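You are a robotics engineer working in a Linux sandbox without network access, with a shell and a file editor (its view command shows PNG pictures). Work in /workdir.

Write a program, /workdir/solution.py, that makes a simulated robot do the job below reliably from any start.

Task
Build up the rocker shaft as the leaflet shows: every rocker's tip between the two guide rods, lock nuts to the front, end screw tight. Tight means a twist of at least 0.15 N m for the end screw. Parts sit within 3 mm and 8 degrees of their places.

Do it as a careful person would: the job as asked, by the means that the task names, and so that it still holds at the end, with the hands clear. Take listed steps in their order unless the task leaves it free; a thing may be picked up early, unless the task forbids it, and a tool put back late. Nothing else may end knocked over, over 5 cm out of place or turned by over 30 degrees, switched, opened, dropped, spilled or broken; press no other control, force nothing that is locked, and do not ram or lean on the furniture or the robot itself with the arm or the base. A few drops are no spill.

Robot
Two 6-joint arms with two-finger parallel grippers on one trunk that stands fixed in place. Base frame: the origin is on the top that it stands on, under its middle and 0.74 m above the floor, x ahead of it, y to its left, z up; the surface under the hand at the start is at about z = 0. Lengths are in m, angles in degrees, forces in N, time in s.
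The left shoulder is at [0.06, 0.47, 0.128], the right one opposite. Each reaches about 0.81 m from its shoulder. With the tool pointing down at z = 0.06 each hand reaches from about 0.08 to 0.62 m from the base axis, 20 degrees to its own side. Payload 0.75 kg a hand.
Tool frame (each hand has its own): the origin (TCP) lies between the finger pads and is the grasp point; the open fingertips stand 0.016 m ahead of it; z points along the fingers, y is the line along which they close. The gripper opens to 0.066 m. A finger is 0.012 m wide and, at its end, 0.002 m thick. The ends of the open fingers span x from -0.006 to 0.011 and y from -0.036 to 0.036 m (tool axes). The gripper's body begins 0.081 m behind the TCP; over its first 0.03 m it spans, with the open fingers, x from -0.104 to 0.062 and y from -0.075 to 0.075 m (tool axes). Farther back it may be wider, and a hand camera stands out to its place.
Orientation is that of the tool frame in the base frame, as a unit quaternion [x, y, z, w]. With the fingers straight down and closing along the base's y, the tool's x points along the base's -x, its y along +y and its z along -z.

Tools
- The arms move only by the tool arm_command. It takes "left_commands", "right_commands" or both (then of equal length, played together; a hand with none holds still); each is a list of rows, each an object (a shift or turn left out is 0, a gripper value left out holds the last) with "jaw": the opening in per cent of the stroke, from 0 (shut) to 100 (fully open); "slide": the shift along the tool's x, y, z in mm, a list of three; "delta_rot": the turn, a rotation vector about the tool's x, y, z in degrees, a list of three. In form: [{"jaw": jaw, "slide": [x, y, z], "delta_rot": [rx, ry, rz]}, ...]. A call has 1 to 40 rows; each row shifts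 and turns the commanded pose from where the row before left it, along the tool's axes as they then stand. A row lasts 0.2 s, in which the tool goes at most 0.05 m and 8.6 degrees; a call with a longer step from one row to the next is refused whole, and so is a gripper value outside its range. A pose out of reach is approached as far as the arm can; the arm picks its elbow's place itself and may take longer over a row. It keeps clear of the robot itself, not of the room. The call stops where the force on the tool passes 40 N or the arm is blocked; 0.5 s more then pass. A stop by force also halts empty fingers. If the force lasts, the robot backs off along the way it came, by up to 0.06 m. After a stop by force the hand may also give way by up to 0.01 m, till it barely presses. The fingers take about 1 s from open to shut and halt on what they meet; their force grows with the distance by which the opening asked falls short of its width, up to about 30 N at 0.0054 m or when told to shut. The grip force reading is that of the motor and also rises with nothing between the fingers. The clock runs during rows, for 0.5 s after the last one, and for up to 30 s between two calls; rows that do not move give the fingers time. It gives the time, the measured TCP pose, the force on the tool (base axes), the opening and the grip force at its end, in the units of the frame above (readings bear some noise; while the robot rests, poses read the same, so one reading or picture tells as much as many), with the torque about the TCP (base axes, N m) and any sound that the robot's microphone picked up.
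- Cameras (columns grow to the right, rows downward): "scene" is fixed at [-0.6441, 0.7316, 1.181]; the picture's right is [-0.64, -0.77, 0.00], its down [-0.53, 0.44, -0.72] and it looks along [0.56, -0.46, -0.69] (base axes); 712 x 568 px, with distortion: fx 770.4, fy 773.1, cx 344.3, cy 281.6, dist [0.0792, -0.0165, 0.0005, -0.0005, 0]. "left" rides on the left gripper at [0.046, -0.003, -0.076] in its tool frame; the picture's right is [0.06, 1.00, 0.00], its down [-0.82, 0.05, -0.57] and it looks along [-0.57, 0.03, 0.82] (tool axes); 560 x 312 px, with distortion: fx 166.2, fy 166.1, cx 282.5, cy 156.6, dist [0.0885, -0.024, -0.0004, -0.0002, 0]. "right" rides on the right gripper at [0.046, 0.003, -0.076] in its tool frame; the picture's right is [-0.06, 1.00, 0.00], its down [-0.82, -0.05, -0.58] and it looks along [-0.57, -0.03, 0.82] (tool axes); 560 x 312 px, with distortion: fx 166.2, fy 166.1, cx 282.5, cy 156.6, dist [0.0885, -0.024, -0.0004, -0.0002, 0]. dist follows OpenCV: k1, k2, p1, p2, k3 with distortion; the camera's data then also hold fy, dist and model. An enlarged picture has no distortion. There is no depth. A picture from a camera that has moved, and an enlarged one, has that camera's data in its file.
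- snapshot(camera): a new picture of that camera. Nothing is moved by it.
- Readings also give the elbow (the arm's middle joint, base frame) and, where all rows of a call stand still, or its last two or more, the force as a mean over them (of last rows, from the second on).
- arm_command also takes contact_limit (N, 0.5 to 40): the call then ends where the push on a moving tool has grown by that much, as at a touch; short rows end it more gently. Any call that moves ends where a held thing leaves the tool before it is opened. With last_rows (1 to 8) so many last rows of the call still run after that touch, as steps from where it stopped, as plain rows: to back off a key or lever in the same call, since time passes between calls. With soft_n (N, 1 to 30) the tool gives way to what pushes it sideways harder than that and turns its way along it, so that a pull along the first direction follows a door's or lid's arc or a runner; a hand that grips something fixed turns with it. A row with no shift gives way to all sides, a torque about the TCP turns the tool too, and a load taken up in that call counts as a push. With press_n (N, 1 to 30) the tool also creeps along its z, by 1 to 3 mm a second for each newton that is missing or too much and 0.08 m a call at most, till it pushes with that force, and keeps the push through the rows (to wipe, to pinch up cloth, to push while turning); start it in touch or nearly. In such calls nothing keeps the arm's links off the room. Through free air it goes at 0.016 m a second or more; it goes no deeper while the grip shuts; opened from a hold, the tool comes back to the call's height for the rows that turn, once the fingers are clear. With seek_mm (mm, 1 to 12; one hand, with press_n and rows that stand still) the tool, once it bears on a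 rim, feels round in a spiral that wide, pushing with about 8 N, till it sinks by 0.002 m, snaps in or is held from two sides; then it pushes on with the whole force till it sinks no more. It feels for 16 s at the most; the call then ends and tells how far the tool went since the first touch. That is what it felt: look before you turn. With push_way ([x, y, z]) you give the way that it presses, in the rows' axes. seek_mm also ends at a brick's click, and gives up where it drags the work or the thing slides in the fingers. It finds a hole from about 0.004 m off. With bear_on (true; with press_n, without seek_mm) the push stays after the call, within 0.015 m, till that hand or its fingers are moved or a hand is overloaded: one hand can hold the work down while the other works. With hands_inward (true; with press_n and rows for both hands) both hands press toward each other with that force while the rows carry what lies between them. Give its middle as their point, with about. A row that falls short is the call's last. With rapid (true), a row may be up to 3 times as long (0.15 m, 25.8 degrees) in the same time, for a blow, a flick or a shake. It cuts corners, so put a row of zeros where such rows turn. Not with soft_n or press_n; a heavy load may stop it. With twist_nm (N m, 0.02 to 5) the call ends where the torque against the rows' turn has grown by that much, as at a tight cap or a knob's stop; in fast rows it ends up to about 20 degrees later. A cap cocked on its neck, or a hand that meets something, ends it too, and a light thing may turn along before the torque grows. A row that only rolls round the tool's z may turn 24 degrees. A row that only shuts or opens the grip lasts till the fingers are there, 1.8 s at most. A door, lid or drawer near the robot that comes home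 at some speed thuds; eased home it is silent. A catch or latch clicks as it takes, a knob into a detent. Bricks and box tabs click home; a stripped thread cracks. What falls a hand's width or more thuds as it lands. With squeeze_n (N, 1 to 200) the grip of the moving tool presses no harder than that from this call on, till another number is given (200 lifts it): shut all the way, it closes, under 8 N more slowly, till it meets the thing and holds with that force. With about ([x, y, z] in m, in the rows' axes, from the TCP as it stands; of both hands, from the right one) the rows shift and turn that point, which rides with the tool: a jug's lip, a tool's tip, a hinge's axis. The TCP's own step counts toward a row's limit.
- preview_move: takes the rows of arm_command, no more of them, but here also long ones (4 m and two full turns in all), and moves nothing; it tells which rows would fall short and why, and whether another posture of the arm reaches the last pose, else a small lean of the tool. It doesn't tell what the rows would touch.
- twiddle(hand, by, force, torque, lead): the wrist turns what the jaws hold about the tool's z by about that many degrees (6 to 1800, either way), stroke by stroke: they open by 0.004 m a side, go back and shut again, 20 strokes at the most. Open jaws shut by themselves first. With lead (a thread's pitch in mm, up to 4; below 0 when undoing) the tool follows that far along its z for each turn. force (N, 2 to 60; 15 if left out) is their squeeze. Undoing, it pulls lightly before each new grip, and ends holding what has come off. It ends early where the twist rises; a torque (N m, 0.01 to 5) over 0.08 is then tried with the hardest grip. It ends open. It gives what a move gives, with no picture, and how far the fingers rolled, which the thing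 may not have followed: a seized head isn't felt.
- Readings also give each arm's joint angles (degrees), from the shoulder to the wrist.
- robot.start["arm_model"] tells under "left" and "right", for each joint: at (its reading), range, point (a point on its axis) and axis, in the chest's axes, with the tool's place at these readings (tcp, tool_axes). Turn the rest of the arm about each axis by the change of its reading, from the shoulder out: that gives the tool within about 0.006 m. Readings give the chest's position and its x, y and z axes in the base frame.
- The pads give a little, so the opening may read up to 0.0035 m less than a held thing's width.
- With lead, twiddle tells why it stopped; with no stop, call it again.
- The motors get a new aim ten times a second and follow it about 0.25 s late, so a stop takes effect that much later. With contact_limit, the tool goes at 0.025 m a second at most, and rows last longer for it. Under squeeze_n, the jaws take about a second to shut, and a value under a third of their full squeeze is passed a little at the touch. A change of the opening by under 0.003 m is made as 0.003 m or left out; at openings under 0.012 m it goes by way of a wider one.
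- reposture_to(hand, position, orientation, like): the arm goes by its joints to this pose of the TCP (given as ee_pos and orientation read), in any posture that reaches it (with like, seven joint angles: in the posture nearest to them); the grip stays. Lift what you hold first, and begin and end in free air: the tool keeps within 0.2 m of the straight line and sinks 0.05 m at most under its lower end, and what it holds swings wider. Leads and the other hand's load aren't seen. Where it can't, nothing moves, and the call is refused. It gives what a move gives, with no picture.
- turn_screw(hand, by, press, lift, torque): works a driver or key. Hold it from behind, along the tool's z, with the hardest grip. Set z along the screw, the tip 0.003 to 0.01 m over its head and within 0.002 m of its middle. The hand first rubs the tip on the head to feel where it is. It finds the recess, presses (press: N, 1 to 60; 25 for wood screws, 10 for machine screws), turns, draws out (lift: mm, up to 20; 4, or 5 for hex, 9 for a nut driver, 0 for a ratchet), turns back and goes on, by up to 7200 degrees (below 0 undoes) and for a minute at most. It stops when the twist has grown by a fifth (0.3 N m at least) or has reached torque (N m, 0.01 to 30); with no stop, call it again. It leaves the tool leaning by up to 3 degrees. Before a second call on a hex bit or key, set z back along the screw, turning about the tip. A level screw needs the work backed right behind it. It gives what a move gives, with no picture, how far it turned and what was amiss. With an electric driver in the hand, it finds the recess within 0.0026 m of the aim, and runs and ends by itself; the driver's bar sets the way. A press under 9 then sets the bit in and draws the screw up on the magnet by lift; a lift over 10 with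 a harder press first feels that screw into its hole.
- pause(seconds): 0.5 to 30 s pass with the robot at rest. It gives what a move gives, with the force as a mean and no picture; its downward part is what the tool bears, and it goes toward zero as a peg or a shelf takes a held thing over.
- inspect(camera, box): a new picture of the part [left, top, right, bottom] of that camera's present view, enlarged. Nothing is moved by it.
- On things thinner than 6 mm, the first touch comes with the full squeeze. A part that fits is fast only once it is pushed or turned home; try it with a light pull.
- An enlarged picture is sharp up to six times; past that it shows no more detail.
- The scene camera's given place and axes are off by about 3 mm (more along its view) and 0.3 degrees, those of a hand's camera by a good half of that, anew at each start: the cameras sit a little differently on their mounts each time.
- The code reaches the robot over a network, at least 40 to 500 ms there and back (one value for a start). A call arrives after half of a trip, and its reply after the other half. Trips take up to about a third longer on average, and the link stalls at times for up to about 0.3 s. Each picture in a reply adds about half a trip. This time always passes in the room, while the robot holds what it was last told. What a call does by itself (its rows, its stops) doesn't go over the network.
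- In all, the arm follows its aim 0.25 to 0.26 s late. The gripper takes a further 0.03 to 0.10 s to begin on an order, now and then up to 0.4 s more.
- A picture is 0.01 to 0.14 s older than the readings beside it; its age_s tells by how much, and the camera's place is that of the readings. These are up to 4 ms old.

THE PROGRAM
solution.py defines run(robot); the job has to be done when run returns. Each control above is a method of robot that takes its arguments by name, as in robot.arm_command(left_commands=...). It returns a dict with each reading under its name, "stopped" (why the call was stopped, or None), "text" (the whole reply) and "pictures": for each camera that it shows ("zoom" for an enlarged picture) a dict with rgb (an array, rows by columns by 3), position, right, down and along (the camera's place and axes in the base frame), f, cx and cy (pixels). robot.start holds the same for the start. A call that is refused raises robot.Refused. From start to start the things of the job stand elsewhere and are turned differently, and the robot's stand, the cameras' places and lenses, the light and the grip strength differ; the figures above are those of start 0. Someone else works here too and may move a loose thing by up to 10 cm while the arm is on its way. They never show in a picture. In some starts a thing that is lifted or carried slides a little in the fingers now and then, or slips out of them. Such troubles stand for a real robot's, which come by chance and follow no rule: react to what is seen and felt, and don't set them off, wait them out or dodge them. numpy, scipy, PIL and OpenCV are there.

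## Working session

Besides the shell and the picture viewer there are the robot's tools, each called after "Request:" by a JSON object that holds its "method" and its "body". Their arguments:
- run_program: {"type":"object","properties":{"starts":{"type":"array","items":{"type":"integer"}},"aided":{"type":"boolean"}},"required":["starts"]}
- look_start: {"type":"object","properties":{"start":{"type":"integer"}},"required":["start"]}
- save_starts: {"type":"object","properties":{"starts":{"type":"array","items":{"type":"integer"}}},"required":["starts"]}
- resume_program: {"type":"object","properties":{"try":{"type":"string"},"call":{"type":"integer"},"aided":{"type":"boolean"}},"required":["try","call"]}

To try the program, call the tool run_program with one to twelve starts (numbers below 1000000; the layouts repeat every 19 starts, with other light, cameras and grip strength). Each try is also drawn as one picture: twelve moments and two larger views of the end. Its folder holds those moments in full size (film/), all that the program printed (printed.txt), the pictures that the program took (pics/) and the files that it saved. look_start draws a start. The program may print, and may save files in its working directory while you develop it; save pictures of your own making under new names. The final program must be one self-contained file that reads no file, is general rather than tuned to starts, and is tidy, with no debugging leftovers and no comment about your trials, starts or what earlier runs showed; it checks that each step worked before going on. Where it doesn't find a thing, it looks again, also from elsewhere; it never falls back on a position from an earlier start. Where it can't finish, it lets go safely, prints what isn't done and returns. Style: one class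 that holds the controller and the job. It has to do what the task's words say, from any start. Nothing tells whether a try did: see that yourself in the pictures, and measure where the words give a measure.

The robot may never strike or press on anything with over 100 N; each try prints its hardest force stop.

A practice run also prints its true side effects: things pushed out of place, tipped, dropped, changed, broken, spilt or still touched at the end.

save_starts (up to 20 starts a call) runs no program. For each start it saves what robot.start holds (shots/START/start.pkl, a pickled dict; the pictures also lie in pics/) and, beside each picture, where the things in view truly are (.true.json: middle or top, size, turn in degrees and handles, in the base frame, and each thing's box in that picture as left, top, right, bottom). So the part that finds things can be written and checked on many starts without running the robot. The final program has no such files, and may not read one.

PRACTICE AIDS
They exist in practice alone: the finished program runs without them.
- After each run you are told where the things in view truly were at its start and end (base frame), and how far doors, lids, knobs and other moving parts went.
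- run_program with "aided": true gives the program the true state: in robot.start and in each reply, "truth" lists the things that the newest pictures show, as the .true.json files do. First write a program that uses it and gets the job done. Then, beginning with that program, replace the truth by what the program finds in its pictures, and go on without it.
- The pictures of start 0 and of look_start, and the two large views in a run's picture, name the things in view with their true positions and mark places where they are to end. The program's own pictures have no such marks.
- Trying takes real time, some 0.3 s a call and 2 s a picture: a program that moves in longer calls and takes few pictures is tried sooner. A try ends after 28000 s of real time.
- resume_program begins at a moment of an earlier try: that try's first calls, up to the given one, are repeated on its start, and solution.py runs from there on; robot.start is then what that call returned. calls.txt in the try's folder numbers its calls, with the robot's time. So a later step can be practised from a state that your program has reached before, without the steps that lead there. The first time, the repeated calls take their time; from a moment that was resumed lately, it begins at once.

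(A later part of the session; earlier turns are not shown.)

```bash
cd /workdir; cat dev/src/b_est.py
```

```text
class ShaftBuilder:
    """The controller and the job."""

    class Failed(Exception):
        """A step that could not be done."""

    def __init__(self, robot):
        self.robot = robot
        self.reply = robot.start
        self.covariance = np.zeros((0, 0))
        self.bodies = [self.new_body('trunk', (0, 0, 0))]
        self.jig = None
        self.stack = []
        self.arms = {hand: self.new_arm(hand) for hand in SIDE}

    # What is known: the arms' calibration and the bodies' poses.

    def new_state(self, sigmas):
        first = len(self.covariance)
        self.covariance = block_diag(self.covariance, np.diag(np.square(sigmas)))
        return np.arange(first, len(self.covariance))

    def new_arm(self, hand):
        p, R = self.read_pose(hand)
        position, axes = self.read_camera(self.robot.start['pictures'][hand])
        q = inverse(hand, p, R)
        return Record(hand=hand, cal=np.zeros(len(ARM_SIGMA)), state=self.new_state(ARM_SIGMA),
                      mount=(R.T @ (position - p), R.T @ axes), lens=self.robot.start['pictures'][hand],
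                      command=None, last_seen=q, lag=np.zeros(6), play=np.zeros(6), jaw=STROKE)

    def read_pose(self, hand):
        return (np.array(self.reply[hand + '_ee_pos']) * 1000,
                Rotation.from_quat(self.reply[hand + '_orientation']).as_matrix())

    @staticmethod
    def read_camera(picture):
        axes = np.array([picture['right'], picture['down'], picture['along']]).T
        return np.array(picture['position']) * 1000, Rotation.from_matrix(axes).as_matrix()

    def joints(self, hand):
        """The joint readings, in the finer form that the reading of the pose gives."""
        if hand not in self.reply:
            q = inverse(hand, *self.read_pose(hand))
            read = np.delete(self.reply[hand + '_joint angles'], 2)
            self.reply[hand] = q if q is not None and np.abs(q - read).max() < 1 else read
        return self.reply[hand]

    def opening(self, hand):
        return self.reply[hand + '_gripper_width'] * 1000

    def tool(self, hand, q=None, cal=None):
        """Where the tool truly is at these joint readings."""
        q = self.joints(hand) if q is None else q
        cal = self.arms[hand].cal if cal is None else cal
        p, R, _ = forward(hand, q + cal[OFFSET] + cal[WOBBLE])
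        return p + cal[BASE], R

    def camera(self, hand, q, cal=None):
        cal = self.arms[hand].cal if cal is None else cal
        p, R = self.tool(hand, q, cal)
        position, axes = self.arms[hand].mount
        return p + R @ (position + cal[MOUNT_SHIFT]), R @ from_rotvec(cal[MOUNT_TURN]) @ axes

    def reach(self, hand, p, R, spare=0.):
        """Joint readings that truly put the tool there, or None if the arm can't."""
        cal = self.arms[hand].cal
        q = inverse(hand, p - cal[BASE], R)
        if q is None:
            return None
        q = wrap(q - cal[OFFSET] - cal[WOBBLE])
        return q if (q > JOINT_MIN + spare).all() and (q < JOINT_MAX - spare).all() else None

    def pose(self, body):
        """A body's pose is kept in the base frame, or in the frame of the tool that holds it."""
        if body.hand is None:
            return body.p, body.R
        p, R = self.tool(body.hand)
        return p + R @ body.p, R @ body.R

    @staticmethod
    def new_body(kind, p, yaw=0.):
        return Record(kind=kind, form=SHAPES[kind], p=np.array(p, float), R=turn(2, yaw),
                      hand=None, state=None, mounted=False)

    def limbs(self, hand):
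        """A hand as bodies that stand in the way: two fingers, then the palm."""
        fingers = [Record(form=SHAPES['finger'], p=np.array([0, sign * self.opening(hand) / 2, 0]),
                          R=np.diag([1., sign, 1.]), hand=hand) for sign in (1, -1)]
        return fingers + [Record(form=SHAPES['palm'], p=np.zeros(3), R=np.eye(3), hand=hand)]

    def doubt(self, body, sigmas, axes=np.eye(3)):
        """Forgets how well a body was known; sigmas are shifts and turns about the given axes."""
        if body.state is None:
            body.state = self.new_state(np.zeros(6))
        self.covariance[body.state] = self.covariance[:, body.state] = 0
        frame = block_diag(axes, axes)
        self.covariance[np.ix_(body.state, body.state)] = frame @ np.diag(np.square(sigmas)) @ frame.T

    def keep(self, body, shift=20.):
        """Takes a body that stands on the table into the model."""
        self.doubt(body, [shift, shift] + ON_TABLE[2:])
        self.bodies.append(body)

    def correct(self, change):
        for arm in self.arms.values():
            arm.cal += change[arm.state]
        for body in self.bodies:
            if body.state is not None:
                body.p = body.p + change[body.state[:3]]
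                body.R = from_rotvec(change[body.state[3:]]) @ body.R

    def remember(self):
        return (self.covariance.copy(), [(arm, arm.cal.copy()) for arm in self.arms.values()],
                [(body, body.p, body.R) for body in self.bodies])

    def go_back_to(self, memory):
        covariance, arms, bodies = memory
        self.covariance, self.bodies = covariance.copy(), [body for body, _, _ in bodies]
        for arm, cal in arms:
            arm.cal = cal.copy()
        for body, p, R in bodies:
            body.p, body.R = p, R

    def forget(self, body):
        self.bodies = [other for other in self.bodies if other is not body]

    def loose(self, *kinds):
        """The parts that lie on the table, all or of the given kinds."""
        return [body for body in self.bodies
                if body.kind in (kinds or ORDER) and body.hand is None and not body.mounted]

    def age_wobble(self, arm, q):
        """The part of the error that belongs to one posture fades as the arm leaves it."""
        travel = np.linalg.norm(q - arm.last_seen)
        if travel > 0.3:
            kept, state = 0.95 * np.exp(-travel / 25), arm.state[WOBBLE]
            arm.cal[WOBBLE] *= kept
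            self.covariance[state] *= kept
            self.covariance[:, state] *= kept
            self.covariance[state, state] += (1 - kept ** 2) * WOBBLE_SIGMA ** 2
            arm.last_seen = q

    def twists(self, frame, hand, q):
        """How the tool's or the camera's frame moves with each number of the arm's calibration."""
        arm = self.arms[hand]
        p, R = frame(hand, q)
        result = np.zeros((6, len(self.covariance)))
        for k, step in zip(arm.state, np.eye(len(arm.cal)) * 1e-3):
            moved, turned = frame(hand, q, arm.cal + step)
            spin = (turned @ R.T)[[2, 0, 1], [1, 2, 0]] / 1e-3
            result[:, k] = np.r_[(moved - p) / 1e-3 - np.cross(spin, p), spin]
        return result

    # Seeing.

    def photograph(self, hand, box):
        picture = self.robot.inspect(camera=hand, box=[int(round(v)) for v in box])['pictures']['zoom']
        return self.new_view(hand, picture)

    def look_at(self, hand, point, radius):
        """An enlarged picture of what lies within the radius of a point."""
        lens = self.arms[hand].lens
        eye, axes = self.camera(hand, self.joints(hand))
        local = (point - eye) @ axes
        local[2] = max(local[2], 0.3 * np.linalg.norm(local))
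        matrix = np.array([[lens['f'], 0, lens['cx']], [0, lens.get('fy', lens['f']), lens['cy']], [0, 0, 1]])
        middle = cv2.projectPoints(local[None], np.zeros(3), np.zeros(3), matrix, np.array(lens['dist']))[0].ravel()
        size = np.array(lens['rgb'].shape[1::-1])
        half = size * np.clip(lens['f'] * radius * np.linalg.norm(local) / local[2] ** 2 / size[1], 1 / 12, 1 / 2)
        middle = np.clip(middle, half, size - half)
        return self.photograph(hand, np.r_[middle - half, middle + half])

    def new_view(self, hand, picture):
        arm = self.arms[hand]
        position, axes = self.read_camera(picture)
        R = axes @ arm.mount[1].T
        q = inverse(hand, position - R @ arm.mount[0], R)
        self.age_wobble(arm, q)
        self.age_wobble(self.arms[OTHER[hand]], self.joints(OTHER[hand]))
        rgb = picture['rgb'].astype(np.float32)
        image = np.sqrt(rgb + 8) * 11 / np.sqrt(np.clip(np.median(rgb), 70, 200) + 8)
        return Record(hand=hand, q=q, limbs=self.limbs(hand)[:2] + self.limbs(OTHER[hand]), rgb=rgb, image=image, fields={},
                      smooth=cv2.GaussianBlur(image, (0, 0), 0.9), focal=picture['f'],
                      centre=np.array([picture['cx'], picture['cy']]), size=np.array(rgb.shape[1::-1]))

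    def pose_in(self, view, body):
        if body.hand != view.hand:
            return self.pose(body)
        p, R = self.tool(view.hand, view.q)
        return p + R @ body.p, R @ body.R

    def project(self, view, points):
        eye, axes = self.camera(view.hand, view.q)
        local = (points - eye) @ axes
        return view.centre + view.focal * local[..., :2] / np.maximum(local[..., 2:], 1)

    def on_level(self, view, pixels, z):
        """The points at height z that these pixels show."""
        eye, axes = self.camera(view.hand, view.q)
        flat = (np.array(pixels, float) - view.centre) / view.focal
        rays = np.concatenate([flat, np.ones_like(flat[..., :1])], -1) @ axes.T
        return eye + rays * (z - eye[2]) / np.minimum(rays[..., 2:], -0.2)

    def behind(self, view, points, body, margin):
        p, R = self.pose_in(view, body)
        local = (np.vstack([self.camera(view.hand, view.q)[0], points]) - p) @ R
        return np.any([blocks_view(solid, local[0], local[1:], margin) for solid in body.form.solids], 0)

    def behind_hands(self, view, points, margin=1.5):
        return np.any([self.behind(view, points, limb, margin) for limb in view.limbs], 0)

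    def visible(self, view, points, owner=None):
        pixels = self.project(view, points)
        seen = ((pixels > 3) & (pixels < view.size - 4)).all(1)
        if not seen.any():
            return seen
        seen &= ~self.behind_hands(view, points)
        for body in self.bodies:
            if body is not owner and not (owner and body.kind == owner.kind == 'jig'):
                seen &= ~self.behind(view, points, body, 0.2)
        return seen & ~self.behind(view, points, owner, -0.45) if owner else seen

    def edges(self, view, body, fine=False, spacing=5., heights=(-np.inf, np.inf)):
        """The edges that a body should show in a picture, about spacing pixels apart."""
        p, R = self.pose_in(view, body)
        eye, axes = self.camera(view.hand, view.q)
        pixel = max((p + R[:, 2] * min(body.form.height, heights[1]) - eye) @ axes[:, 2], 20) / view.focal
        points, tangents, loops = shape_edges(body.form, (eye - p) @ R, spacing / view.focal, fine and pixel < 0.24)
        wanted = (points[:, 2] > heights[0]) & (points[:, 2] < heights[1])
        seen = wanted & self.visible(view, p + points @ R.T, body)
        local, points, tangents = points[seen], p + points[seen] @ R.T, tangents[seen] @ R.T
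        pixels = self.project(view, points)
        normals = (self.project(view, points + 0.01 * tangents) - pixels)[:, ::-1] * [-1, 1]
        normals /= np.linalg.norm(normals, axis=1, keepdims=True) + 1e-12
        return Record(local=local, points=points, pixels=pixels, normals=normals, loops=loops[seen],
                      share=seen.sum() / max(wanted.sum(), 1), pixel=pixel)

    def match(self, view, edges, radius, angles=(0,), scales=(1,)):
        """Slides edges over the picture, up to radius pixels; gives the best score and place."""
        if len(edges.pixels) < 8:
            return 0., edges.pixels
        blur = int(np.clip(round(0.55 / edges.pixel), 1, 4))
        if blur not in view.fields:
            view.fields[blur] = edge_field(view.image, blur)
        steps = np.arange(-(radius // blur), radius // blur + 1) * blur * 1.
        shifts = np.stack(np.meshgrid(steps, steps), -1).reshape(-1, 1, 2)
        shifts = shifts[np.linalg.norm(shifts[:, 0], axis=1) <= radius + 0.5]
        middle, best = edges.pixels.mean(0), (-1., None)
        for angle, scale in product(angles, scales):
            spin = turn(2, angle)[:2, :2].T
            pixels = middle + (edges.pixels - middle) @ spin * scale
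            scores = np.concatenate([edge_strength(view.fields[blur], pixels + some, edges.normals @ spin).mean(1)
                                     for some in np.array_split(shifts, len(shifts) // 8000 + 1)])
            if scores.max() > best[0]:
                best = scores.max(), pixels + shifts[scores.argmax(), 0]
        return best

    def fit(self, view, bodies, matched=(), reach=4.):
        """Corrects the whole model from the edges of these bodies (iterated Kalman update).

        matched: (body, edges, pixels) that match gave; the fit sets out from those.
        """
        size = len(self.covariance)
        change = np.zeros(size)
        for stage in [None] * (3 if matched else 0) + [reach, reach, reach * 0.6, 2., 1.5, 1.5]:
            camera_twists = self.twists(self.camera, view.hand, view.q)
            information, pull = np.zeros((size, size)), np.zeros(size)
            for body, edges, offsets, weights in self.observe(view, bodies, matched, stage):
                normal, gradient = self.edge_equations(view, edges, offsets, weights)
                motion = self.relative_twists(view, body, camera_twists)
                information += motion.T @ normal @ motion
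                pull += motion.T @ (gradient + normal @ motion @ change)
            gain = self.covariance @ np.linalg.inv(np.eye(size) + information @ self.covariance)
            self.correct(gain @ pull - change)
            change = gain @ pull
        self.covariance = (gain + gain.T) / 2

    def observe(self, view, bodies, matched, reach):
        if reach is None:
            for body, edges, pixels in matched:
                p, R = self.pose_in(view, body)
                edges.points = p + edges.local @ R.T
                offsets = ((pixels - self.project(view, edges.points)) * edges.normals).sum(1)
                yield body, edges, offsets, np.ones(len(offsets))
            return
        for body in bodies:
            edges = self.edges(view, body, fine=reach <= 2)
            if len(edges.points) >= 8:
                offsets, weights = measure_edges(view.smooth, edges.pixels, edges.normals, max(reach, 1.5))
                yield body, edges, offsets, weights / (1 + (offsets / (0.5 * reach)) ** 2)

    def edge_equations(self, view, edges, offsets, weights):
        """Normal equations for a body's twist, allowing for a small bias in each loop of edges."""
        eye, axes = self.camera(view.hand, view.q)
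        local = (edges.points - eye) @ axes
        depthwise = -(edges.normals * local[:, :2]).sum(1) / local[:, 2]
        rate = view.focal / local[:, 2:] * np.c_[edges.normals, depthwise] @ axes.T
        loops = edges.loops[:, None] == np.unique(edges.loops)
        biases = np.c_[loops, loops * edges.normals[:, :1], loops * edges.normals[:, 1:]]
        sigmas = np.repeat([0.4 + 0.12 / edges.pixel, 0.25 + 0.03 / edges.pixel], [loops.shape[1], 2 * loops.shape[1]])
        design = np.c_[rate, np.cross(edges.points, rate), biases]
        normal, gradient = design.T * weights @ design, design.T @ (weights * offsets)
        share = normal[:6, 6:] @ np.linalg.inv(normal[6:, 6:] + np.diag(sigmas ** -2.))
        return normal[:6, :6] - share @ normal[6:, :6], gradient[:6] - share @ gradient[6:]

    def relative_twists(self, view, body, camera_twists):
        """How a body moves against the camera with each number of the model."""
        motion, axes = -camera_twists, np.eye(3)
        if body.hand:
            q = view.q if body.hand == view.hand else self.joints(body.hand)
            motion, axes = motion + self.twists(self.tool, body.hand, q), self.tool(body.hand, q)[1]
        if body.state is not None:
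            p, spins = self.pose_in(view, body)[0], np.radians(axes)
            motion[:, body.state] += np.block([[axes, np.cross(p, spins.T).T], [np.zeros((3, 3)), spins]])
        return motion

    def agreement(self, view, body):
        """The share of a body's edges that are found where the model has them."""
        edges = self.edges(view, body)
        if len(edges.points) < 8:
            return 0.
        slack = 1 + 0.35 / edges.pixel
        offsets, weights = measure_edges(view.smooth, edges.pixels, edges.normals, 2 * slack)
        return np.mean((np.abs(offsets) < slack) & (weights > 0.2))
```

```bash
cd /workdir; cat dev/src/c_find.py
```

```text
    # Finding things.

    def track(self, view, bodies=None):
        """Finds known bodies again and corrects the model; gives those found and those gone."""
        camera_twists = self.twists(self.camera, view.hand, view.q)
        matched, gone = [], []
        for body in self.loose() + [self.jig] if bodies is None else bodies:
            edges = self.edges(view, body)
            if edges.share < (0.6 if bodies is None and not body.mounted else 0.02) or len(edges.points) < 15:
                continue
            motion = self.relative_twists(view, body, camera_twists)
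            shift = motion[:3] + np.cross(motion[3:].T, edges.points.mean(0)).T
            sigma = np.sqrt(np.linalg.eigvalsh(shift @ self.covariance @ shift.T)[-1])
            angles = (0,) if body.kind in ROUND + ('jig', 'key') else (0, -4, 4, -8, 8)
            score, pixels = self.match(view, edges, min(1.5 + 3 * sigma, 20) / edges.pixel, angles)
            if not body.mounted and score < 0.8:
                shifted = self.match(view, edges, min(8 + 3 * sigma, 20) / edges.pixel, angles)
                if shifted[0] > max(score + 0.1, PLAIN_MATCH):
                    score, pixels = shifted
                    self.doubt(body, IN_HAND if body.hand else ON_TABLE)
            if score < PLAIN_MATCH:
                gone.append(body)
            else:
                matched.append((body, edges, pixels))
        found = [body for body, _, _ in matched]
        if found:
            self.fit(view, found, matched)
        return found, gone

    def round_spots(self, view):
        """Pixels with a rim or a ring of a part's size round them, on the table."""
        corners = self.on_level(view, view.size * [[0, 0], [1, 0], [0, 1], [1, 1]], 14)[:, :2]
        low, high = np.maximum(corners.min(0), TABLE[0]), np.minimum(corners.max(0), TABLE[1])
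        if (high - low < 40).any():
            return []
        x, y = np.meshgrid(np.arange(low[0], high[0]), np.arange(low[1], high[1]))
        pixels = self.project(view, np.dstack([x, y, np.full(x.shape, 14.)]))
        field = edge_field(sample(view.smooth, pixels), 1)
        cells = np.dstack([x, y]) - low
        score = np.max([np.mean([edge_strength(field, cells + radius * normal, normal)
                                 for normal in circle(1, corners=16)], 0) for radius in (9.7, 13.5)], 0)
        score *= ((pixels > 8) & (pixels < view.size - 8)).all(2)
        peaks = (score == cv2.dilate(score, np.ones((21, 21)))) & (score > 0.5)
        return pixels[peaks][np.argsort(-score[peaks])[:20]]

    def kinds_by_colour(self, view, pixel):
        """What the part round this pixel can be, by the colour of its top."""
        def ring(radius):
            return sample(view.rgb, self.project(view, level(circle(radius), 0) + self.on_level(view, pixel, 14)))

        table = np.median(np.r_[ring(32), ring(42)], 0)
        light, red, yellow = colour_of(np.median(ring(11.8), 0), table)
        if red > 0.3 and red > yellow + 0.15:
            return ['exhaust']
        if yellow > 0.33:
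            return ['intake'] if np.mean(colour_of(ring(24), table)[2] > 0.3) > 0.06 else ['collar']
        if light < -0.3:
            return ['sleeve']
        return ['pedestal', 'cap'] if red + yellow > 0.07 else []

    def best_pose(self, view, kind, pixel):
        """The best match for a part of this kind with the middle of its top near the pixel."""
        best = Record(score=0.)
        place = self.on_level(view, pixel, SHAPES[kind].height) * [1, 1, 0]
        for yaw in (0,) if kind in ROUND else range(0, 360, 12):
            body = self.new_body(kind, place, yaw)
            edges = self.edges(view, body, spacing=max(4, view.focal / np.linalg.norm(place - self.camera(view.hand, view.q)[0]) * 3))
            if edges.share > 0.65:
                score, pixels = self.match(view, edges, 6 / edges.pixel, (0,) if kind in ROUND else (-4, 0, 4))
                if score > best.score:
                    best = Record(score=score, body=body, edges=edges, pixels=pixels)
        return best

    def detect(self, view):
        """Takes the parts that are new in this picture into the model."""
        for pixel in self.round_spots(view):
            spot = self.on_level(view, pixel, 14)
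            if not self.visible(view, spot[None] + 8 * UP)[0] or self.distance(spot[None], self.bodies)[0] < 7:
                continue
            options = [self.best_pose(view, kind, pixel) for kind in self.kinds_by_colour(view, pixel)]
            best = max(options, key=lambda option: option.score, default=Record(score=0.))
            if best.score > SURE_MATCH:
                self.keep(best.body)
                self.fit(view, [best.body], [(best.body, best.edges, best.pixels)])

    def update(self, view):
        """Brings the model up to date with a picture of the table."""
        found, gone = self.track(view)
        for body in gone:
            if not body.mounted:
                self.forget(body)
        self.detect(view)
        return found

    def find_shaft_top(self, view):
        """A stand-in for the jig with its shaft's top where the picture has it, or None."""
        eye, _ = self.camera(view.hand, view.q)
        pixel = (eye[2] - SHAFT_TOP) / view.focal
        normals = np.r_[circle(1), circle(1, corners=16)]
        rings = Record(pixels=view.size / 2 + np.r_[circle(9), circle(4, corners=16)] / pixel, normals=normals, pixel=pixel)
        score, pixels = self.match(view, rings, view.size[0] / 2, scales=np.geomspace(0.8, 1.3, 9))
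        scale = pixels.std(0).mean() / rings.pixels.std(0).mean()
        top = eye + (self.on_level(view, pixels.mean(0), SHAFT_TOP) - eye) / scale
        return self.new_body('jig', top - SHAFT_TOP * UP) if score > SURE_MATCH else None

    def fit_jig(self, view, stand_in):
        """Matches the jig's head and its foot apart, since the camera's tilt is not known yet."""
        def match(jig, heights, radius):
            edges = self.edges(view, stand_in, heights=heights)
            return jig, edges, self.match(view, edges, radius / edges.pixel, range(-6, 7, 3), (0.96, 1, 1.04))[1]

        yaws = [yaw_of(self.jig.R)] if self.jig else [a + b for a in (0, 15, -15, 30, -30, 45) for b in (0, 180, 90, 270)]
        for yaw in yaws:
            memory, stand_in.R = self.remember(), turn(2, yaw)
            jig = self.jig or self.new_body('jig', stand_in.p * [1, 1, 0], yaw)
            if jig is not self.jig:
                self.keep(jig, 30)
            self.fit(view, [jig], [match(jig, (215, 300), 2), match(jig, (-1, 15), 50)], reach=6)
            if self.agreement(view, jig) > 0.75:
                self.jig, jig.mounted = jig, True
                return True
            self.go_back_to(memory)
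        return False

    def find_jig(self, hand):
        """Looks straight down on the shaft, which also gives the arm its first calibration."""
        spots = [(x, y, 0) for y in (15, -60, 90) for x in (220, 160, 285)]
        for spot in ([self.jig.p] * 2 if self.jig else []) + spots:
            for radius in (240, 135):
                q = self.pose_above(hand, np.array(spot, float) + 420 * UP)
                if q is None:
                    break
                self.travel(hand, q)
                view = self.look_at(hand, np.array(spot, float), radius)
                stand_in = self.find_shaft_top(view)
                if stand_in is None:
                    break
                spot = stand_in.p
            else:
                if self.fit_jig(view, stand_in):
                    return
        raise self.Failed('the jig was not found')

    def pose_above(self, hand, eye):
        """Joint readings with the camera at the eye, looking down between the fingers."""
        for swing, lean in sorted(product(range(0, 50, 5), (33, 28, 38)), key=lambda way: way[0] + abs(way[1] - 33)):
            R = leaning(-SIDE[hand] * (90 + swing), lean)
            q = self.reach(hand, eye - R @ self.arms[hand].mount[0], R, 1)
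            if q is not None:
                return q
        return None

    def colour_maps(self, view):
        """The colours of a wide picture against the table's, and where the fingers leave it free."""
        x, y = np.meshgrid(np.arange(0, view.size[0], 3.), np.arange(0, view.size[1], 3.))
        pixels = np.dstack([x, y])
        points = self.on_level(view, pixels, 0)
        free = ~self.behind_hands(view, points.reshape(-1, 3), 3).reshape(x.shape) & (y < 0.6 * view.size[1])
        rgb = sample(view.rgb, pixels)
        on_table = free & (np.abs(points[..., :2] - [200, 0]) < [250, 350]).all(2)
        return *colour_of(rgb, np.median(rgb[on_table], 0)), free, points

    def fit_to_masks(self, kind, views, masks, place):
        """The pose in which a body covers the most of what the masks reward."""
        cameras = [self.camera(view.hand, view.q) for view in views]

        def cover(pose):
            corners = SHAPES[kind].solids[0].corners @ turn(2, pose[2]).T + [pose[0], pose[1], 0]
            total = 0.
            for view, mask, (eye, axes) in zip(views, masks, cameras):
                local = (corners - eye) @ axes
                pixels = (view.centre + view.focal * local[:, :2] / np.maximum(local[:, 2:], 10)) / 3
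                outline = cv2.convexHull(np.round(pixels * 16).astype(np.int32))
                total += mask[cv2.fillConvexPoly(np.zeros(mask.shape, np.uint8), outline, 1, shift=4) > 0].sum()
            return total

        def climb(pose):
            score = cover(pose)
            for step in (32, 16, 8, 4, 2, 1):
                while True:
                    moves = [pose + step * np.array(move) * [1, 1, 0.3] for move in product((-1, 0, 1), repeat=3)]
                    scores = [cover(move) for move in moves]
                    if max(scores) <= score:
                        break
                    score, pose = max(scores), moves[int(np.argmax(scores))]
            return score, pose

        _, pose = max((climb(np.r_[place[:2], yaw]) for yaw in range(0, 360, 45)), key=lambda result: result[0])
        return self.new_body(kind, (pose[0], pose[1], 0), pose[2])

    def find_furnishings(self, views):
        """Finds the leaflet's stand and the block with the screw and the key, in wide pictures."""
        paper, wood, handle = [], [], []
        for view in views:
            light, red, yellow, free, points = self.colour_maps(view)
            near = free & ((points[..., :2] > TABLE[0]) & (points[..., :2] < TABLE[1])).all(2)
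            bare = np.abs(red) + np.abs(yellow) < 0.1
            white = (light > 0.25) & (red + yellow > 0.1) & (yellow < 0.3)
            paper.append((free * (white - 2. * (bare & near)), near & white, points))
            brown = (light > 0) & (red > 0.15) & (red < 0.5) & (yellow > 0.25) & (yellow < 0.6)
            wood.append((near * (1. * brown - bare), near & brown, points))
            green = near & (red < -0.3)
            eye = self.camera(view.hand, view.q)[0]
            handle.extend(points[green] + (eye - points[green]) * 84 / eye[2])
        for kind, maps, width in (('leaflet', paper, 7), ('block', wood, 5)):
            blobs = [points[cv2.erode(mask.astype(np.uint8), np.ones((width, width))) > 0] for _, mask, points in maps]
            blob = max(blobs, key=len)
            if len(blob):
                body = self.fit_to_masks(kind, views, [reward for reward, _, _ in maps], np.median(blob, 0))
                if kind == 'block' and handle and (np.median(handle, 0) - body.p) @ body.R[:, 1] < 0:
                    body.R = body.R @ turn(2, 180)
                self.bodies = [other for other in self.bodies if other.kind != kind] + [body]

    def missing(self):
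        wanted = ORDER[len(self.stack):]
        return [kind for kind in set(wanted) if len(self.loose(kind)) < wanted.count(kind)]

    def survey(self, x=220.):
        """Both hands look the table over from high up, each from its own side."""
        wide = []
        for hand in SIDE:
            for y in (80, 220, 360):
                q = self.reach(hand, np.array([x, SIDE[hand] * y, 330]), leaning(-SIDE[hand] * 90, 22))
                if q is None:
                    continue
                self.travel(hand, q, STROKE)
                for box in TILES:
                    self.update(self.photograph(hand, box))
                wide.append(self.photograph(hand, (0, 0, 560, 312)))
        self.find_furnishings(wide)
```

```bash
cd /workdir; cat dev/src/d_move.py dev/src/e_hand.py
```

```text
    # Keeping clear.

    def distance(self, points, bodies):
        """A lower bound on each point's distance from these bodies."""
        nearest = np.full(len(points), 100.)
        for body in bodies:
            p, R = self.pose(body)
            local = (points - p) @ R
            for solid in body.form.solids:
                boxed = np.linalg.norm(np.maximum(np.maximum(solid.low - local, local - solid.high), 0), axis=1)
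                close = boxed < nearest
                if close.any():
                    planar = (local[close] @ solid.planes[:, :3].T + solid.planes[:, 3]).max(1)
                    nearest[close] = np.minimum(nearest[close], np.where(boxed[close] > 0, np.maximum(planar, boxed[close]), planar))
        return nearest

    def clearance(self, hand, q, opening, ignore=(), beside=False):
        """How much more room than they need the hand, its load and the forearm have at this posture.

        beside: the other hand stays where it is now.
        """
        p, R = self.tool(hand, q)
        finger = FINGER_POINTS + [0, opening / 2, 0]
        loads = [wire(solid, 12) @ body.R.T + body.p for body in self.bodies
                 if body.hand == hand and all(body is not other for other in ignore) for solid in body.form.solids]
        local = np.concatenate([finger, finger * [1, -1, 1], PALM_POINTS, *loads])
        needs = np.interp(local[:, 2], [-81, 0], [7, 2])
        wrist = p - R[:, 2] * WRIST_TO_TCP
        links = np.r_[np.linspace(p - R[:, 2] * 130, wrist, 4), np.linspace(wrist, forward(hand, q)[2], 10)]
        points, needs = np.r_[p + local @ R.T, links], np.r_[needs, np.full(len(links), 50.)]
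        others = [body for body in self.bodies if body.hand != hand and all(body is not other for other in ignore)]
        room = self.distance(points, others + self.limbs(OTHER[hand]) * beside)
        return (np.minimum(room, points[:, 2]) - needs).min()

    def steps_between(self, hand, start, goal, shift, angle):
        middle = (start + goal) / 2
        poses = [forward(hand, q) for q in (start, (start + middle) / 2, middle, (middle + goal) / 2, goal)]
        return int(np.ceil(4 * max(max(np.linalg.norm(b[0] - a[0]) / shift, np.linalg.norm(to_rotvec(b[1] @ a[1].T)) / angle, 0.01)
                                   for a, b in zip(poses, poses[1:]))))

    def route(self, hand, goal, opening):
        """Postures to pass through on a clear way to the goal."""
        start = self.joints(hand)
        ends = [(self.tool(hand, q)[0], self.clearance(hand, q, opening, beside=True) - 1) for q in (start, goal)]
        verdicts = {}

        def clear(a, b, margin):
            key = a.tobytes(), b.tobytes(), margin
            if key not in verdicts:
                postures = np.linspace(a, b, self.steps_between(hand, a, b, 18, 7) + 1)
                verdicts[key] = all(self.clearance(hand, q, opening, beside=True) > min(
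                    margin, *(room + 0.15 * np.linalg.norm(self.tool(hand, q)[0] - p) for p, room in ends))
                    for q in postures[np.argsort(np.arange(len(postures)) % 4, kind='stable')])
            return verdicts[key]

        def raised(q):
            p, R = self.tool(hand, q)
            options = [self.reach(hand, p + rise * UP - back * R[:, 2], R) for rise in (40, 100, 180, 260) for back in (0, 60)]
            return [q] + [option for option in options if option is not None]

        def length(way):
            return np.linalg.norm(np.diff(way, axis=0) * [8, 7, 6, 2, 3, 0.7], axis=1).sum()

        random = np.random.default_rng(0)
        high = np.clip((start + goal) / 2 * [1, 0, 0, 1, 0.5, 1] + [0, -10, 80, 0, 45, 0]
                       + random.normal(size=(12, 6)) * [12, 12, 15, 10, 15, 10], JOINT_MIN, JOINT_MAX)
        ways = [[start, a, *via, b, goal] for a, b in product(raised(start), raised(goal)) for via in [[]] + [[q] for q in high]]
        for margin, way in product((14, 7, 2), sorted(ways, key=length)):
            if all(clear(a, b, margin) for a, b in zip(way, way[1:])):
                return [b for a, b in zip(way, way[1:]) if b is not a]
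        raise self.Failed('no clear way for the arm')

    # Moving.

    def rows_for(self, hand, commands):
        poses = [forward(hand, q) for q in [self.arms[hand].command, *commands]]
        return [{'slide': ((b[0] - a[0]) @ a[1]).round(5).tolist(), 'delta_rot': to_rotvec(a[1].T @ b[1]).round(5).tolist()}
                for a, b in zip(poses, poses[1:])]

    def lead(self, hand, q, direction):
        """How far its command is ahead of each joint that moves in that direction."""
        arm, load = self.arms[hand], gravity_load(hand, q)
        return SAG * load + arm.lag + direction * (PLAY + PLAY_BY_LOAD * np.abs(load) + arm.play)

    def anchor(self, hand):
        """Rows go on from the last command, so a command that isn't known is set anew."""
        q = self.joints(hand)
        self.arms[hand].command = q + self.lead(hand, q, 0)
        p, R, _ = forward(hand, self.arms[hand].command)
        self.reply = self.robot.reposture_to(hand=hand, position=(p / 1000).tolist(), like=np.insert(q, 2, 0).tolist(),
                                             orientation=Rotation.from_matrix(R).as_quat().tolist())

    def send(self, hand, commands):
        """Plays joint commands, one a row; tells whether they ran to their end."""
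        arm = self.arms[hand]
        for first in range(0, len(commands), 40):
            batch = commands[first:first + 40]
            self.reply = self.robot.arm_command(**{hand + '_commands': self.rows_for(hand, batch)})
            arm.command = batch[-1]
            if self.reply['stopped'] or 'out of reach' in self.reply['text']:
                arm.command = None
                return False
        return True

    def glide(self, hand, way, speed=30., learn=True):
        """Moves through these postures at up to speed mm a row, allowing for friction and sag.

        A joint only follows once its command leads it by its dead band, so each leg begins by
        taking that up. Where the joints then come to rest corrects the model of both.
        """
        arm = self.arms[hand]
        if arm.command is None:
            self.anchor(hand)
        q, commands = self.joints(hand), [arm.command]
        for goal in way:
            direction = np.sign(goal - q) * (np.abs(goal - q) > 0.08)
            first, last = (np.where(direction, end + self.lead(hand, end, direction), commands[-1]) for end in (q, goal))
            count = self.steps_between(hand, q, goal, speed, 6)
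            shares = np.arange(1, count + 1) / count
            if count > 3:
                shares = np.r_[0.4 / count, shares[:-1], 1 - 0.4 / count, 1]
            commands += [np.minimum(first + (last - first) * share, JOINT_MAX + 1) for share in shares]
            q = goal
        done = self.send(hand, commands[1:] + commands[-1:])
        if done and learn:
            short = np.clip(q - self.joints(hand), -0.6, 0.6)
            arm.lag += 0.3 * np.abs(direction) * short
            arm.play += 0.15 * direction * short
        return done

    def travel(self, hand, goal, opening=None):
        if opening is not None and abs(opening - self.arms[hand].jaw) > 1:
            self.set_jaws(hand, opening)
        if goal is None:
            raise self.Failed('a place is out of reach')
        if not self.glide(hand, self.route(hand, goal, self.opening(hand))):
            raise self.Failed('the arm was stopped on its way')

    def pose_error(self, hand, aim, q=None):
        """From the tool's pose to the aim: the shift of the aim's point of the tool and the turn, weighted."""
        p, R = self.tool(hand, q)
        return np.r_[aim.p + aim.R @ aim.point - p - R @ aim.point, to_rotvec(aim.R @ R.T)] * aim.weights

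    def misfit(self, hand, aim):
        return np.linalg.norm(self.pose_error(hand, aim))

    def nudge(self, hand, aim, learn=True):
        """One short move toward an aim. Each joint that moves adds scatter, so only those that pay do."""
        q = self.joints(hand)
        error = self.pose_error(hand, aim, q)
        rates = np.array([error - self.pose_error(hand, aim, q + step) for step in 0.5 * np.eye(6)]).T / 0.5
        options = []
        for chosen in (list(c) for count in range(1, 7) for c in combinations(range(6), count)):
            step = np.zeros(6)
            step[chosen] = np.linalg.lstsq(rates[:, chosen], error, rcond=1e-3)[0]
            step = np.clip(q + step, JOINT_MIN - 0.5, JOINT_MAX + 0.5) - q
            scatter = np.sum((rates * STEP_SCATTER)[:, chosen] ** 2) + 0.01 * step @ step
            options.append((np.sum((error - rates @ step) ** 2) + 0.5 * scatter, step))
        if not self.glide(hand, [q + min(options, key=lambda option: option[0])[1]], 4, learn):
            raise self.Failed('the arm was stopped')

    def settle(self, hand, aim, tolerance, tries=6, learn=True):
        """Brings the tool to an aim close by."""
        for _ in range(tries):
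            if self.misfit(hand, aim) < tolerance:
                break
            self.nudge(hand, aim, learn)

    def slide(self, hand, aim, speed=10., learn=True):
        """Moves the tool to an aim along a straight line."""
        start = self.tool(hand)[0]
        count = int(np.linalg.norm(aim.p - start) / 45) + 1
        way = [self.reach(hand, start + (aim.p - start) * (k + 1) / count, aim.R, -0.8) for k in range(count)]
        if any(q is None for q in way):
            raise self.Failed('a place is out of reach')
        if not self.glide(hand, way, speed, learn):
            raise self.Failed('the arm was stopped')

    def shift(self, hand, by, speed=10.):
        p, R = self.tool(hand)
        self.slide(hand, aim_at(p + by, R), speed)

    def roll(self, hand, angle):
        """Turns the last joint alone, which leaves the tool's axis where it is."""
        arm = self.arms[hand]
        if arm.command is None:
            self.anchor(hand)
        goal = arm.command - [0, 0, 0, 0, 0, SIDE[hand] * angle]
        return self.send(hand, [*np.linspace(arm.command, goal, int(abs(angle) / 22) + 2)[1:], goal])

    def set_jaws(self, hand, opening, **options):
        self.arms[hand].jaw = opening = float(np.clip(opening, 0, STROKE))
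        self.reply = self.robot.arm_command(**{hand + '_commands': [{'jaw': 100 * opening / STROKE}]}, **options)

    def park(self, hand):
        self.travel(hand, self.reach(hand, np.array([220., SIDE[hand] * 360, 340]), leaning(-SIDE[hand] * 90, 22)))

    def take_turn(self, hand):
        """Gets the other arm out of this one's way."""
        other = OTHER[hand]
        p = self.tool(other)[0]
        if p[1] * SIDE[other] < 320 or p[2] < 300:
            self.park(other)

    # Planning.

    @staticmethod
    def grips(part, leans):
        """The tool's poses in the part's frame, the best first."""
        options = []
        for (point, heading, width, cost), lean in product(GRIPS[part.kind], leans):
            R, slant = leaning(heading, lean), np.sin(np.radians(lean))
            point = np.r_[point[:2], max(point[2], 2.6 + 4.5 * abs(slant))]
            options.append(Record(p=point - R @ (FINGERTIP - [3 * slant, 0, 0]), R=R, point=point, width=width,
                                  cost=cost + (abs(lean) - 30) ** 2 / 100 + 2 * (lean < 0)))
        return sorted(options, key=lambda grip: grip.cost)

    def posture(self, hand, grip, p, R, spare=1.5):
        """Joint readings for this grip on a part in the given pose, or None."""
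        return self.reach(hand, p + R @ grip.p, R @ grip.R, spare)

    def access(self, hand, grip, part, p, R):
        """The widest opening with which the hand can come to a part in this pose, or None."""
        postures = [self.posture(hand, grip, p + rise * UP, R) for rise in (0, 20, HOVER)]
        if any(q is None for q in postures):
            return None
        for opening in np.minimum(grip.width + np.array([20, 13]), STROKE):
            if all(self.clearance(hand, q, opening, [part]) > 0 for q in postures):
                return opening
        return None

    def seat_on_shaft(self, hand, grip, part):
        """The turn, and the lowest height, at which this grip can bring a part onto the shaft."""
        if part.kind in ROUND:
            turns = [turn(2, -SIDE[hand] * (90 + swing) - yaw_of(grip.R)) for swing in (0, 15, -15, 30, 45, 60)]
        else:
            turns = [self.jig.R @ turn(2, -90)]
        lowest = self.next_height()
        for R in turns:
            if self.posture(hand, grip, self.on_shaft(SHAFT_TOP + HOVER), R) is not None:
                for z in np.maximum([224, 229, 234], lowest):
                    q = self.posture(hand, grip, self.on_shaft(z), R)
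                    if q is not None and self.clearance(hand, q, grip.width + 8, [part, *self.stack[-1:]]) > 0:
                        return Record(R=R, z=z)
        return None

    def on_shaft(self, z):
        return self.jig.p + z * UP

    def next_height(self):
        return SEAT + sum(part.form.height for part in self.stack)

    def plans(self, part, p, R, leans):
        """The ways in which a hand can take a part in this pose, the best first."""
        plans = []
        for hand, grip in product(SIDE, self.grips(part, leans)):
            q = self.posture(hand, grip, p, R)
            if q is not None:
                plans.append(Record(part=part, hand=hand, grip=grip,
                                    cost=grip.cost + self.strain(q) + 2 * (SIDE[hand] * p[1] < 0)))
        for plan in sorted(plans, key=lambda plan: plan.cost):
            plan.opening = self.access(plan.hand, plan.grip, part, p, R)
            if plan.opening:
                yield plan

    def direct_plan(self, part, p, R):
        """A plan that takes a part from this pose straight onto the shaft, or None."""
        return next((plan for plan in self.plans(part, p, R, THREADING_LEANS)
                     if self.seat_on_shaft(plan.hand, plan.grip, part)), None)

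    def staging_place(self, hand, grip, part):
        """A free place where this grip can put a part down so that a better one can take it up."""
        spots = np.array(list(product(range(120, 480, 25), range(-350, 351, 25), [8.])))
        room = self.distance(spots, [body for body in self.bodies if body is not part])
        spots = spots[room > part.form.solids[0].size + 22] * [1, 1, 0]
        handy = self.jig.p * [0, 1, 0] + [290, SIDE[hand] * 170, 0]
        yaws = range(0, 360, 45) if part.kind in ROUND else yaw_of(self.jig.R) - 90 + np.array([0, 25, -25, 50, -50, 80, -80])
        places = [(p, turn(2, yaw)) for p in sorted(spots, key=lambda p: np.linalg.norm(p - handy))[:40] for yaw in yaws]
        postures = [self.posture(hand, grip, *place, 4) for place in places]
        costs = [np.inf if q is None else self.strain(q) + np.linalg.norm(p - handy) / 60 for q, (p, _) in zip(postures, places)]
        for index in np.argsort(costs)[:min(60, np.isfinite(costs).sum())]:
            p, R = places[index]
            opening = self.access(hand, grip, part, p, R)
            plan = opening and self.direct_plan(part, p, R)
            if plan and plan.cost < 6:
                return Record(p=p, R=R, opening=opening)
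        return None

    def choose(self, kind):
        """The best plan for any loose part of this kind, or None."""
        direct = [self.direct_plan(part, part.p, part.R) for part in self.loose(kind)]
        if any(direct):
            return min(filter(None, direct), key=lambda plan: plan.cost)
        plans = [plan for part in self.loose(kind) for plan in islice(self.plans(part, part.p, part.R, ALL_LEANS), 4)]
        return next((plan for plan in sorted(plans, key=lambda plan: plan.cost)
                     if self.staging_place(plan.hand, plan.grip, plan.part)), None)

    @staticmethod
    def strain(q):
        """A cost that grows as the wrist twists, the arm stretches and joints near their limits."""
        margins = np.minimum(q - JOINT_MIN, JOINT_MAX - q)
        return (q[3] / 45) ** 2 + (q[5] / 120) ** 2 + 3 * np.sum(np.maximum(1 - margins / [5, 10, 35, 10, 20, 15], 0) ** 2)

    # Handling.

    @staticmethod
    def aim_for(part, p, R, point=np.zeros(3), weights=SQUARELY):
        """The aim that gives the held part this pose; point is the part's point that matters."""
        return aim_at(p - R @ part.R.T @ part.p, R @ part.R.T, part.p + part.R @ point, weights)

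    def reach_aim(self, hand, aim):
        return self.reach(hand, aim.p, aim.R)

    @staticmethod
    def grip_on(part, width):
        """The grip as it truly is."""
        return Record(p=-part.p @ part.R, R=part.R.T, width=width)

    def sees(self, view, body, landmarks=()):
        return any(found is body for found in self.track(view, [body, *landmarks])[0])

    def see_held(self, part, landmarks=()):
        """Measures how a part sits in the fingers."""
        p, R = self.pose(part)
        view = self.look_at(part.hand, p + R[:, 2] * part.form.height / 2, 30 + part.form.height / 3)
        if not self.sees(view, part, landmarks):
            raise self.Failed(f'the {part.kind} is not where the hand took it')

    def let_go(self, part, opening):
        hand = part.hand
        part.p, part.R = self.pose(part)
        part.hand = None
        self.set_jaws(hand, opening)
```

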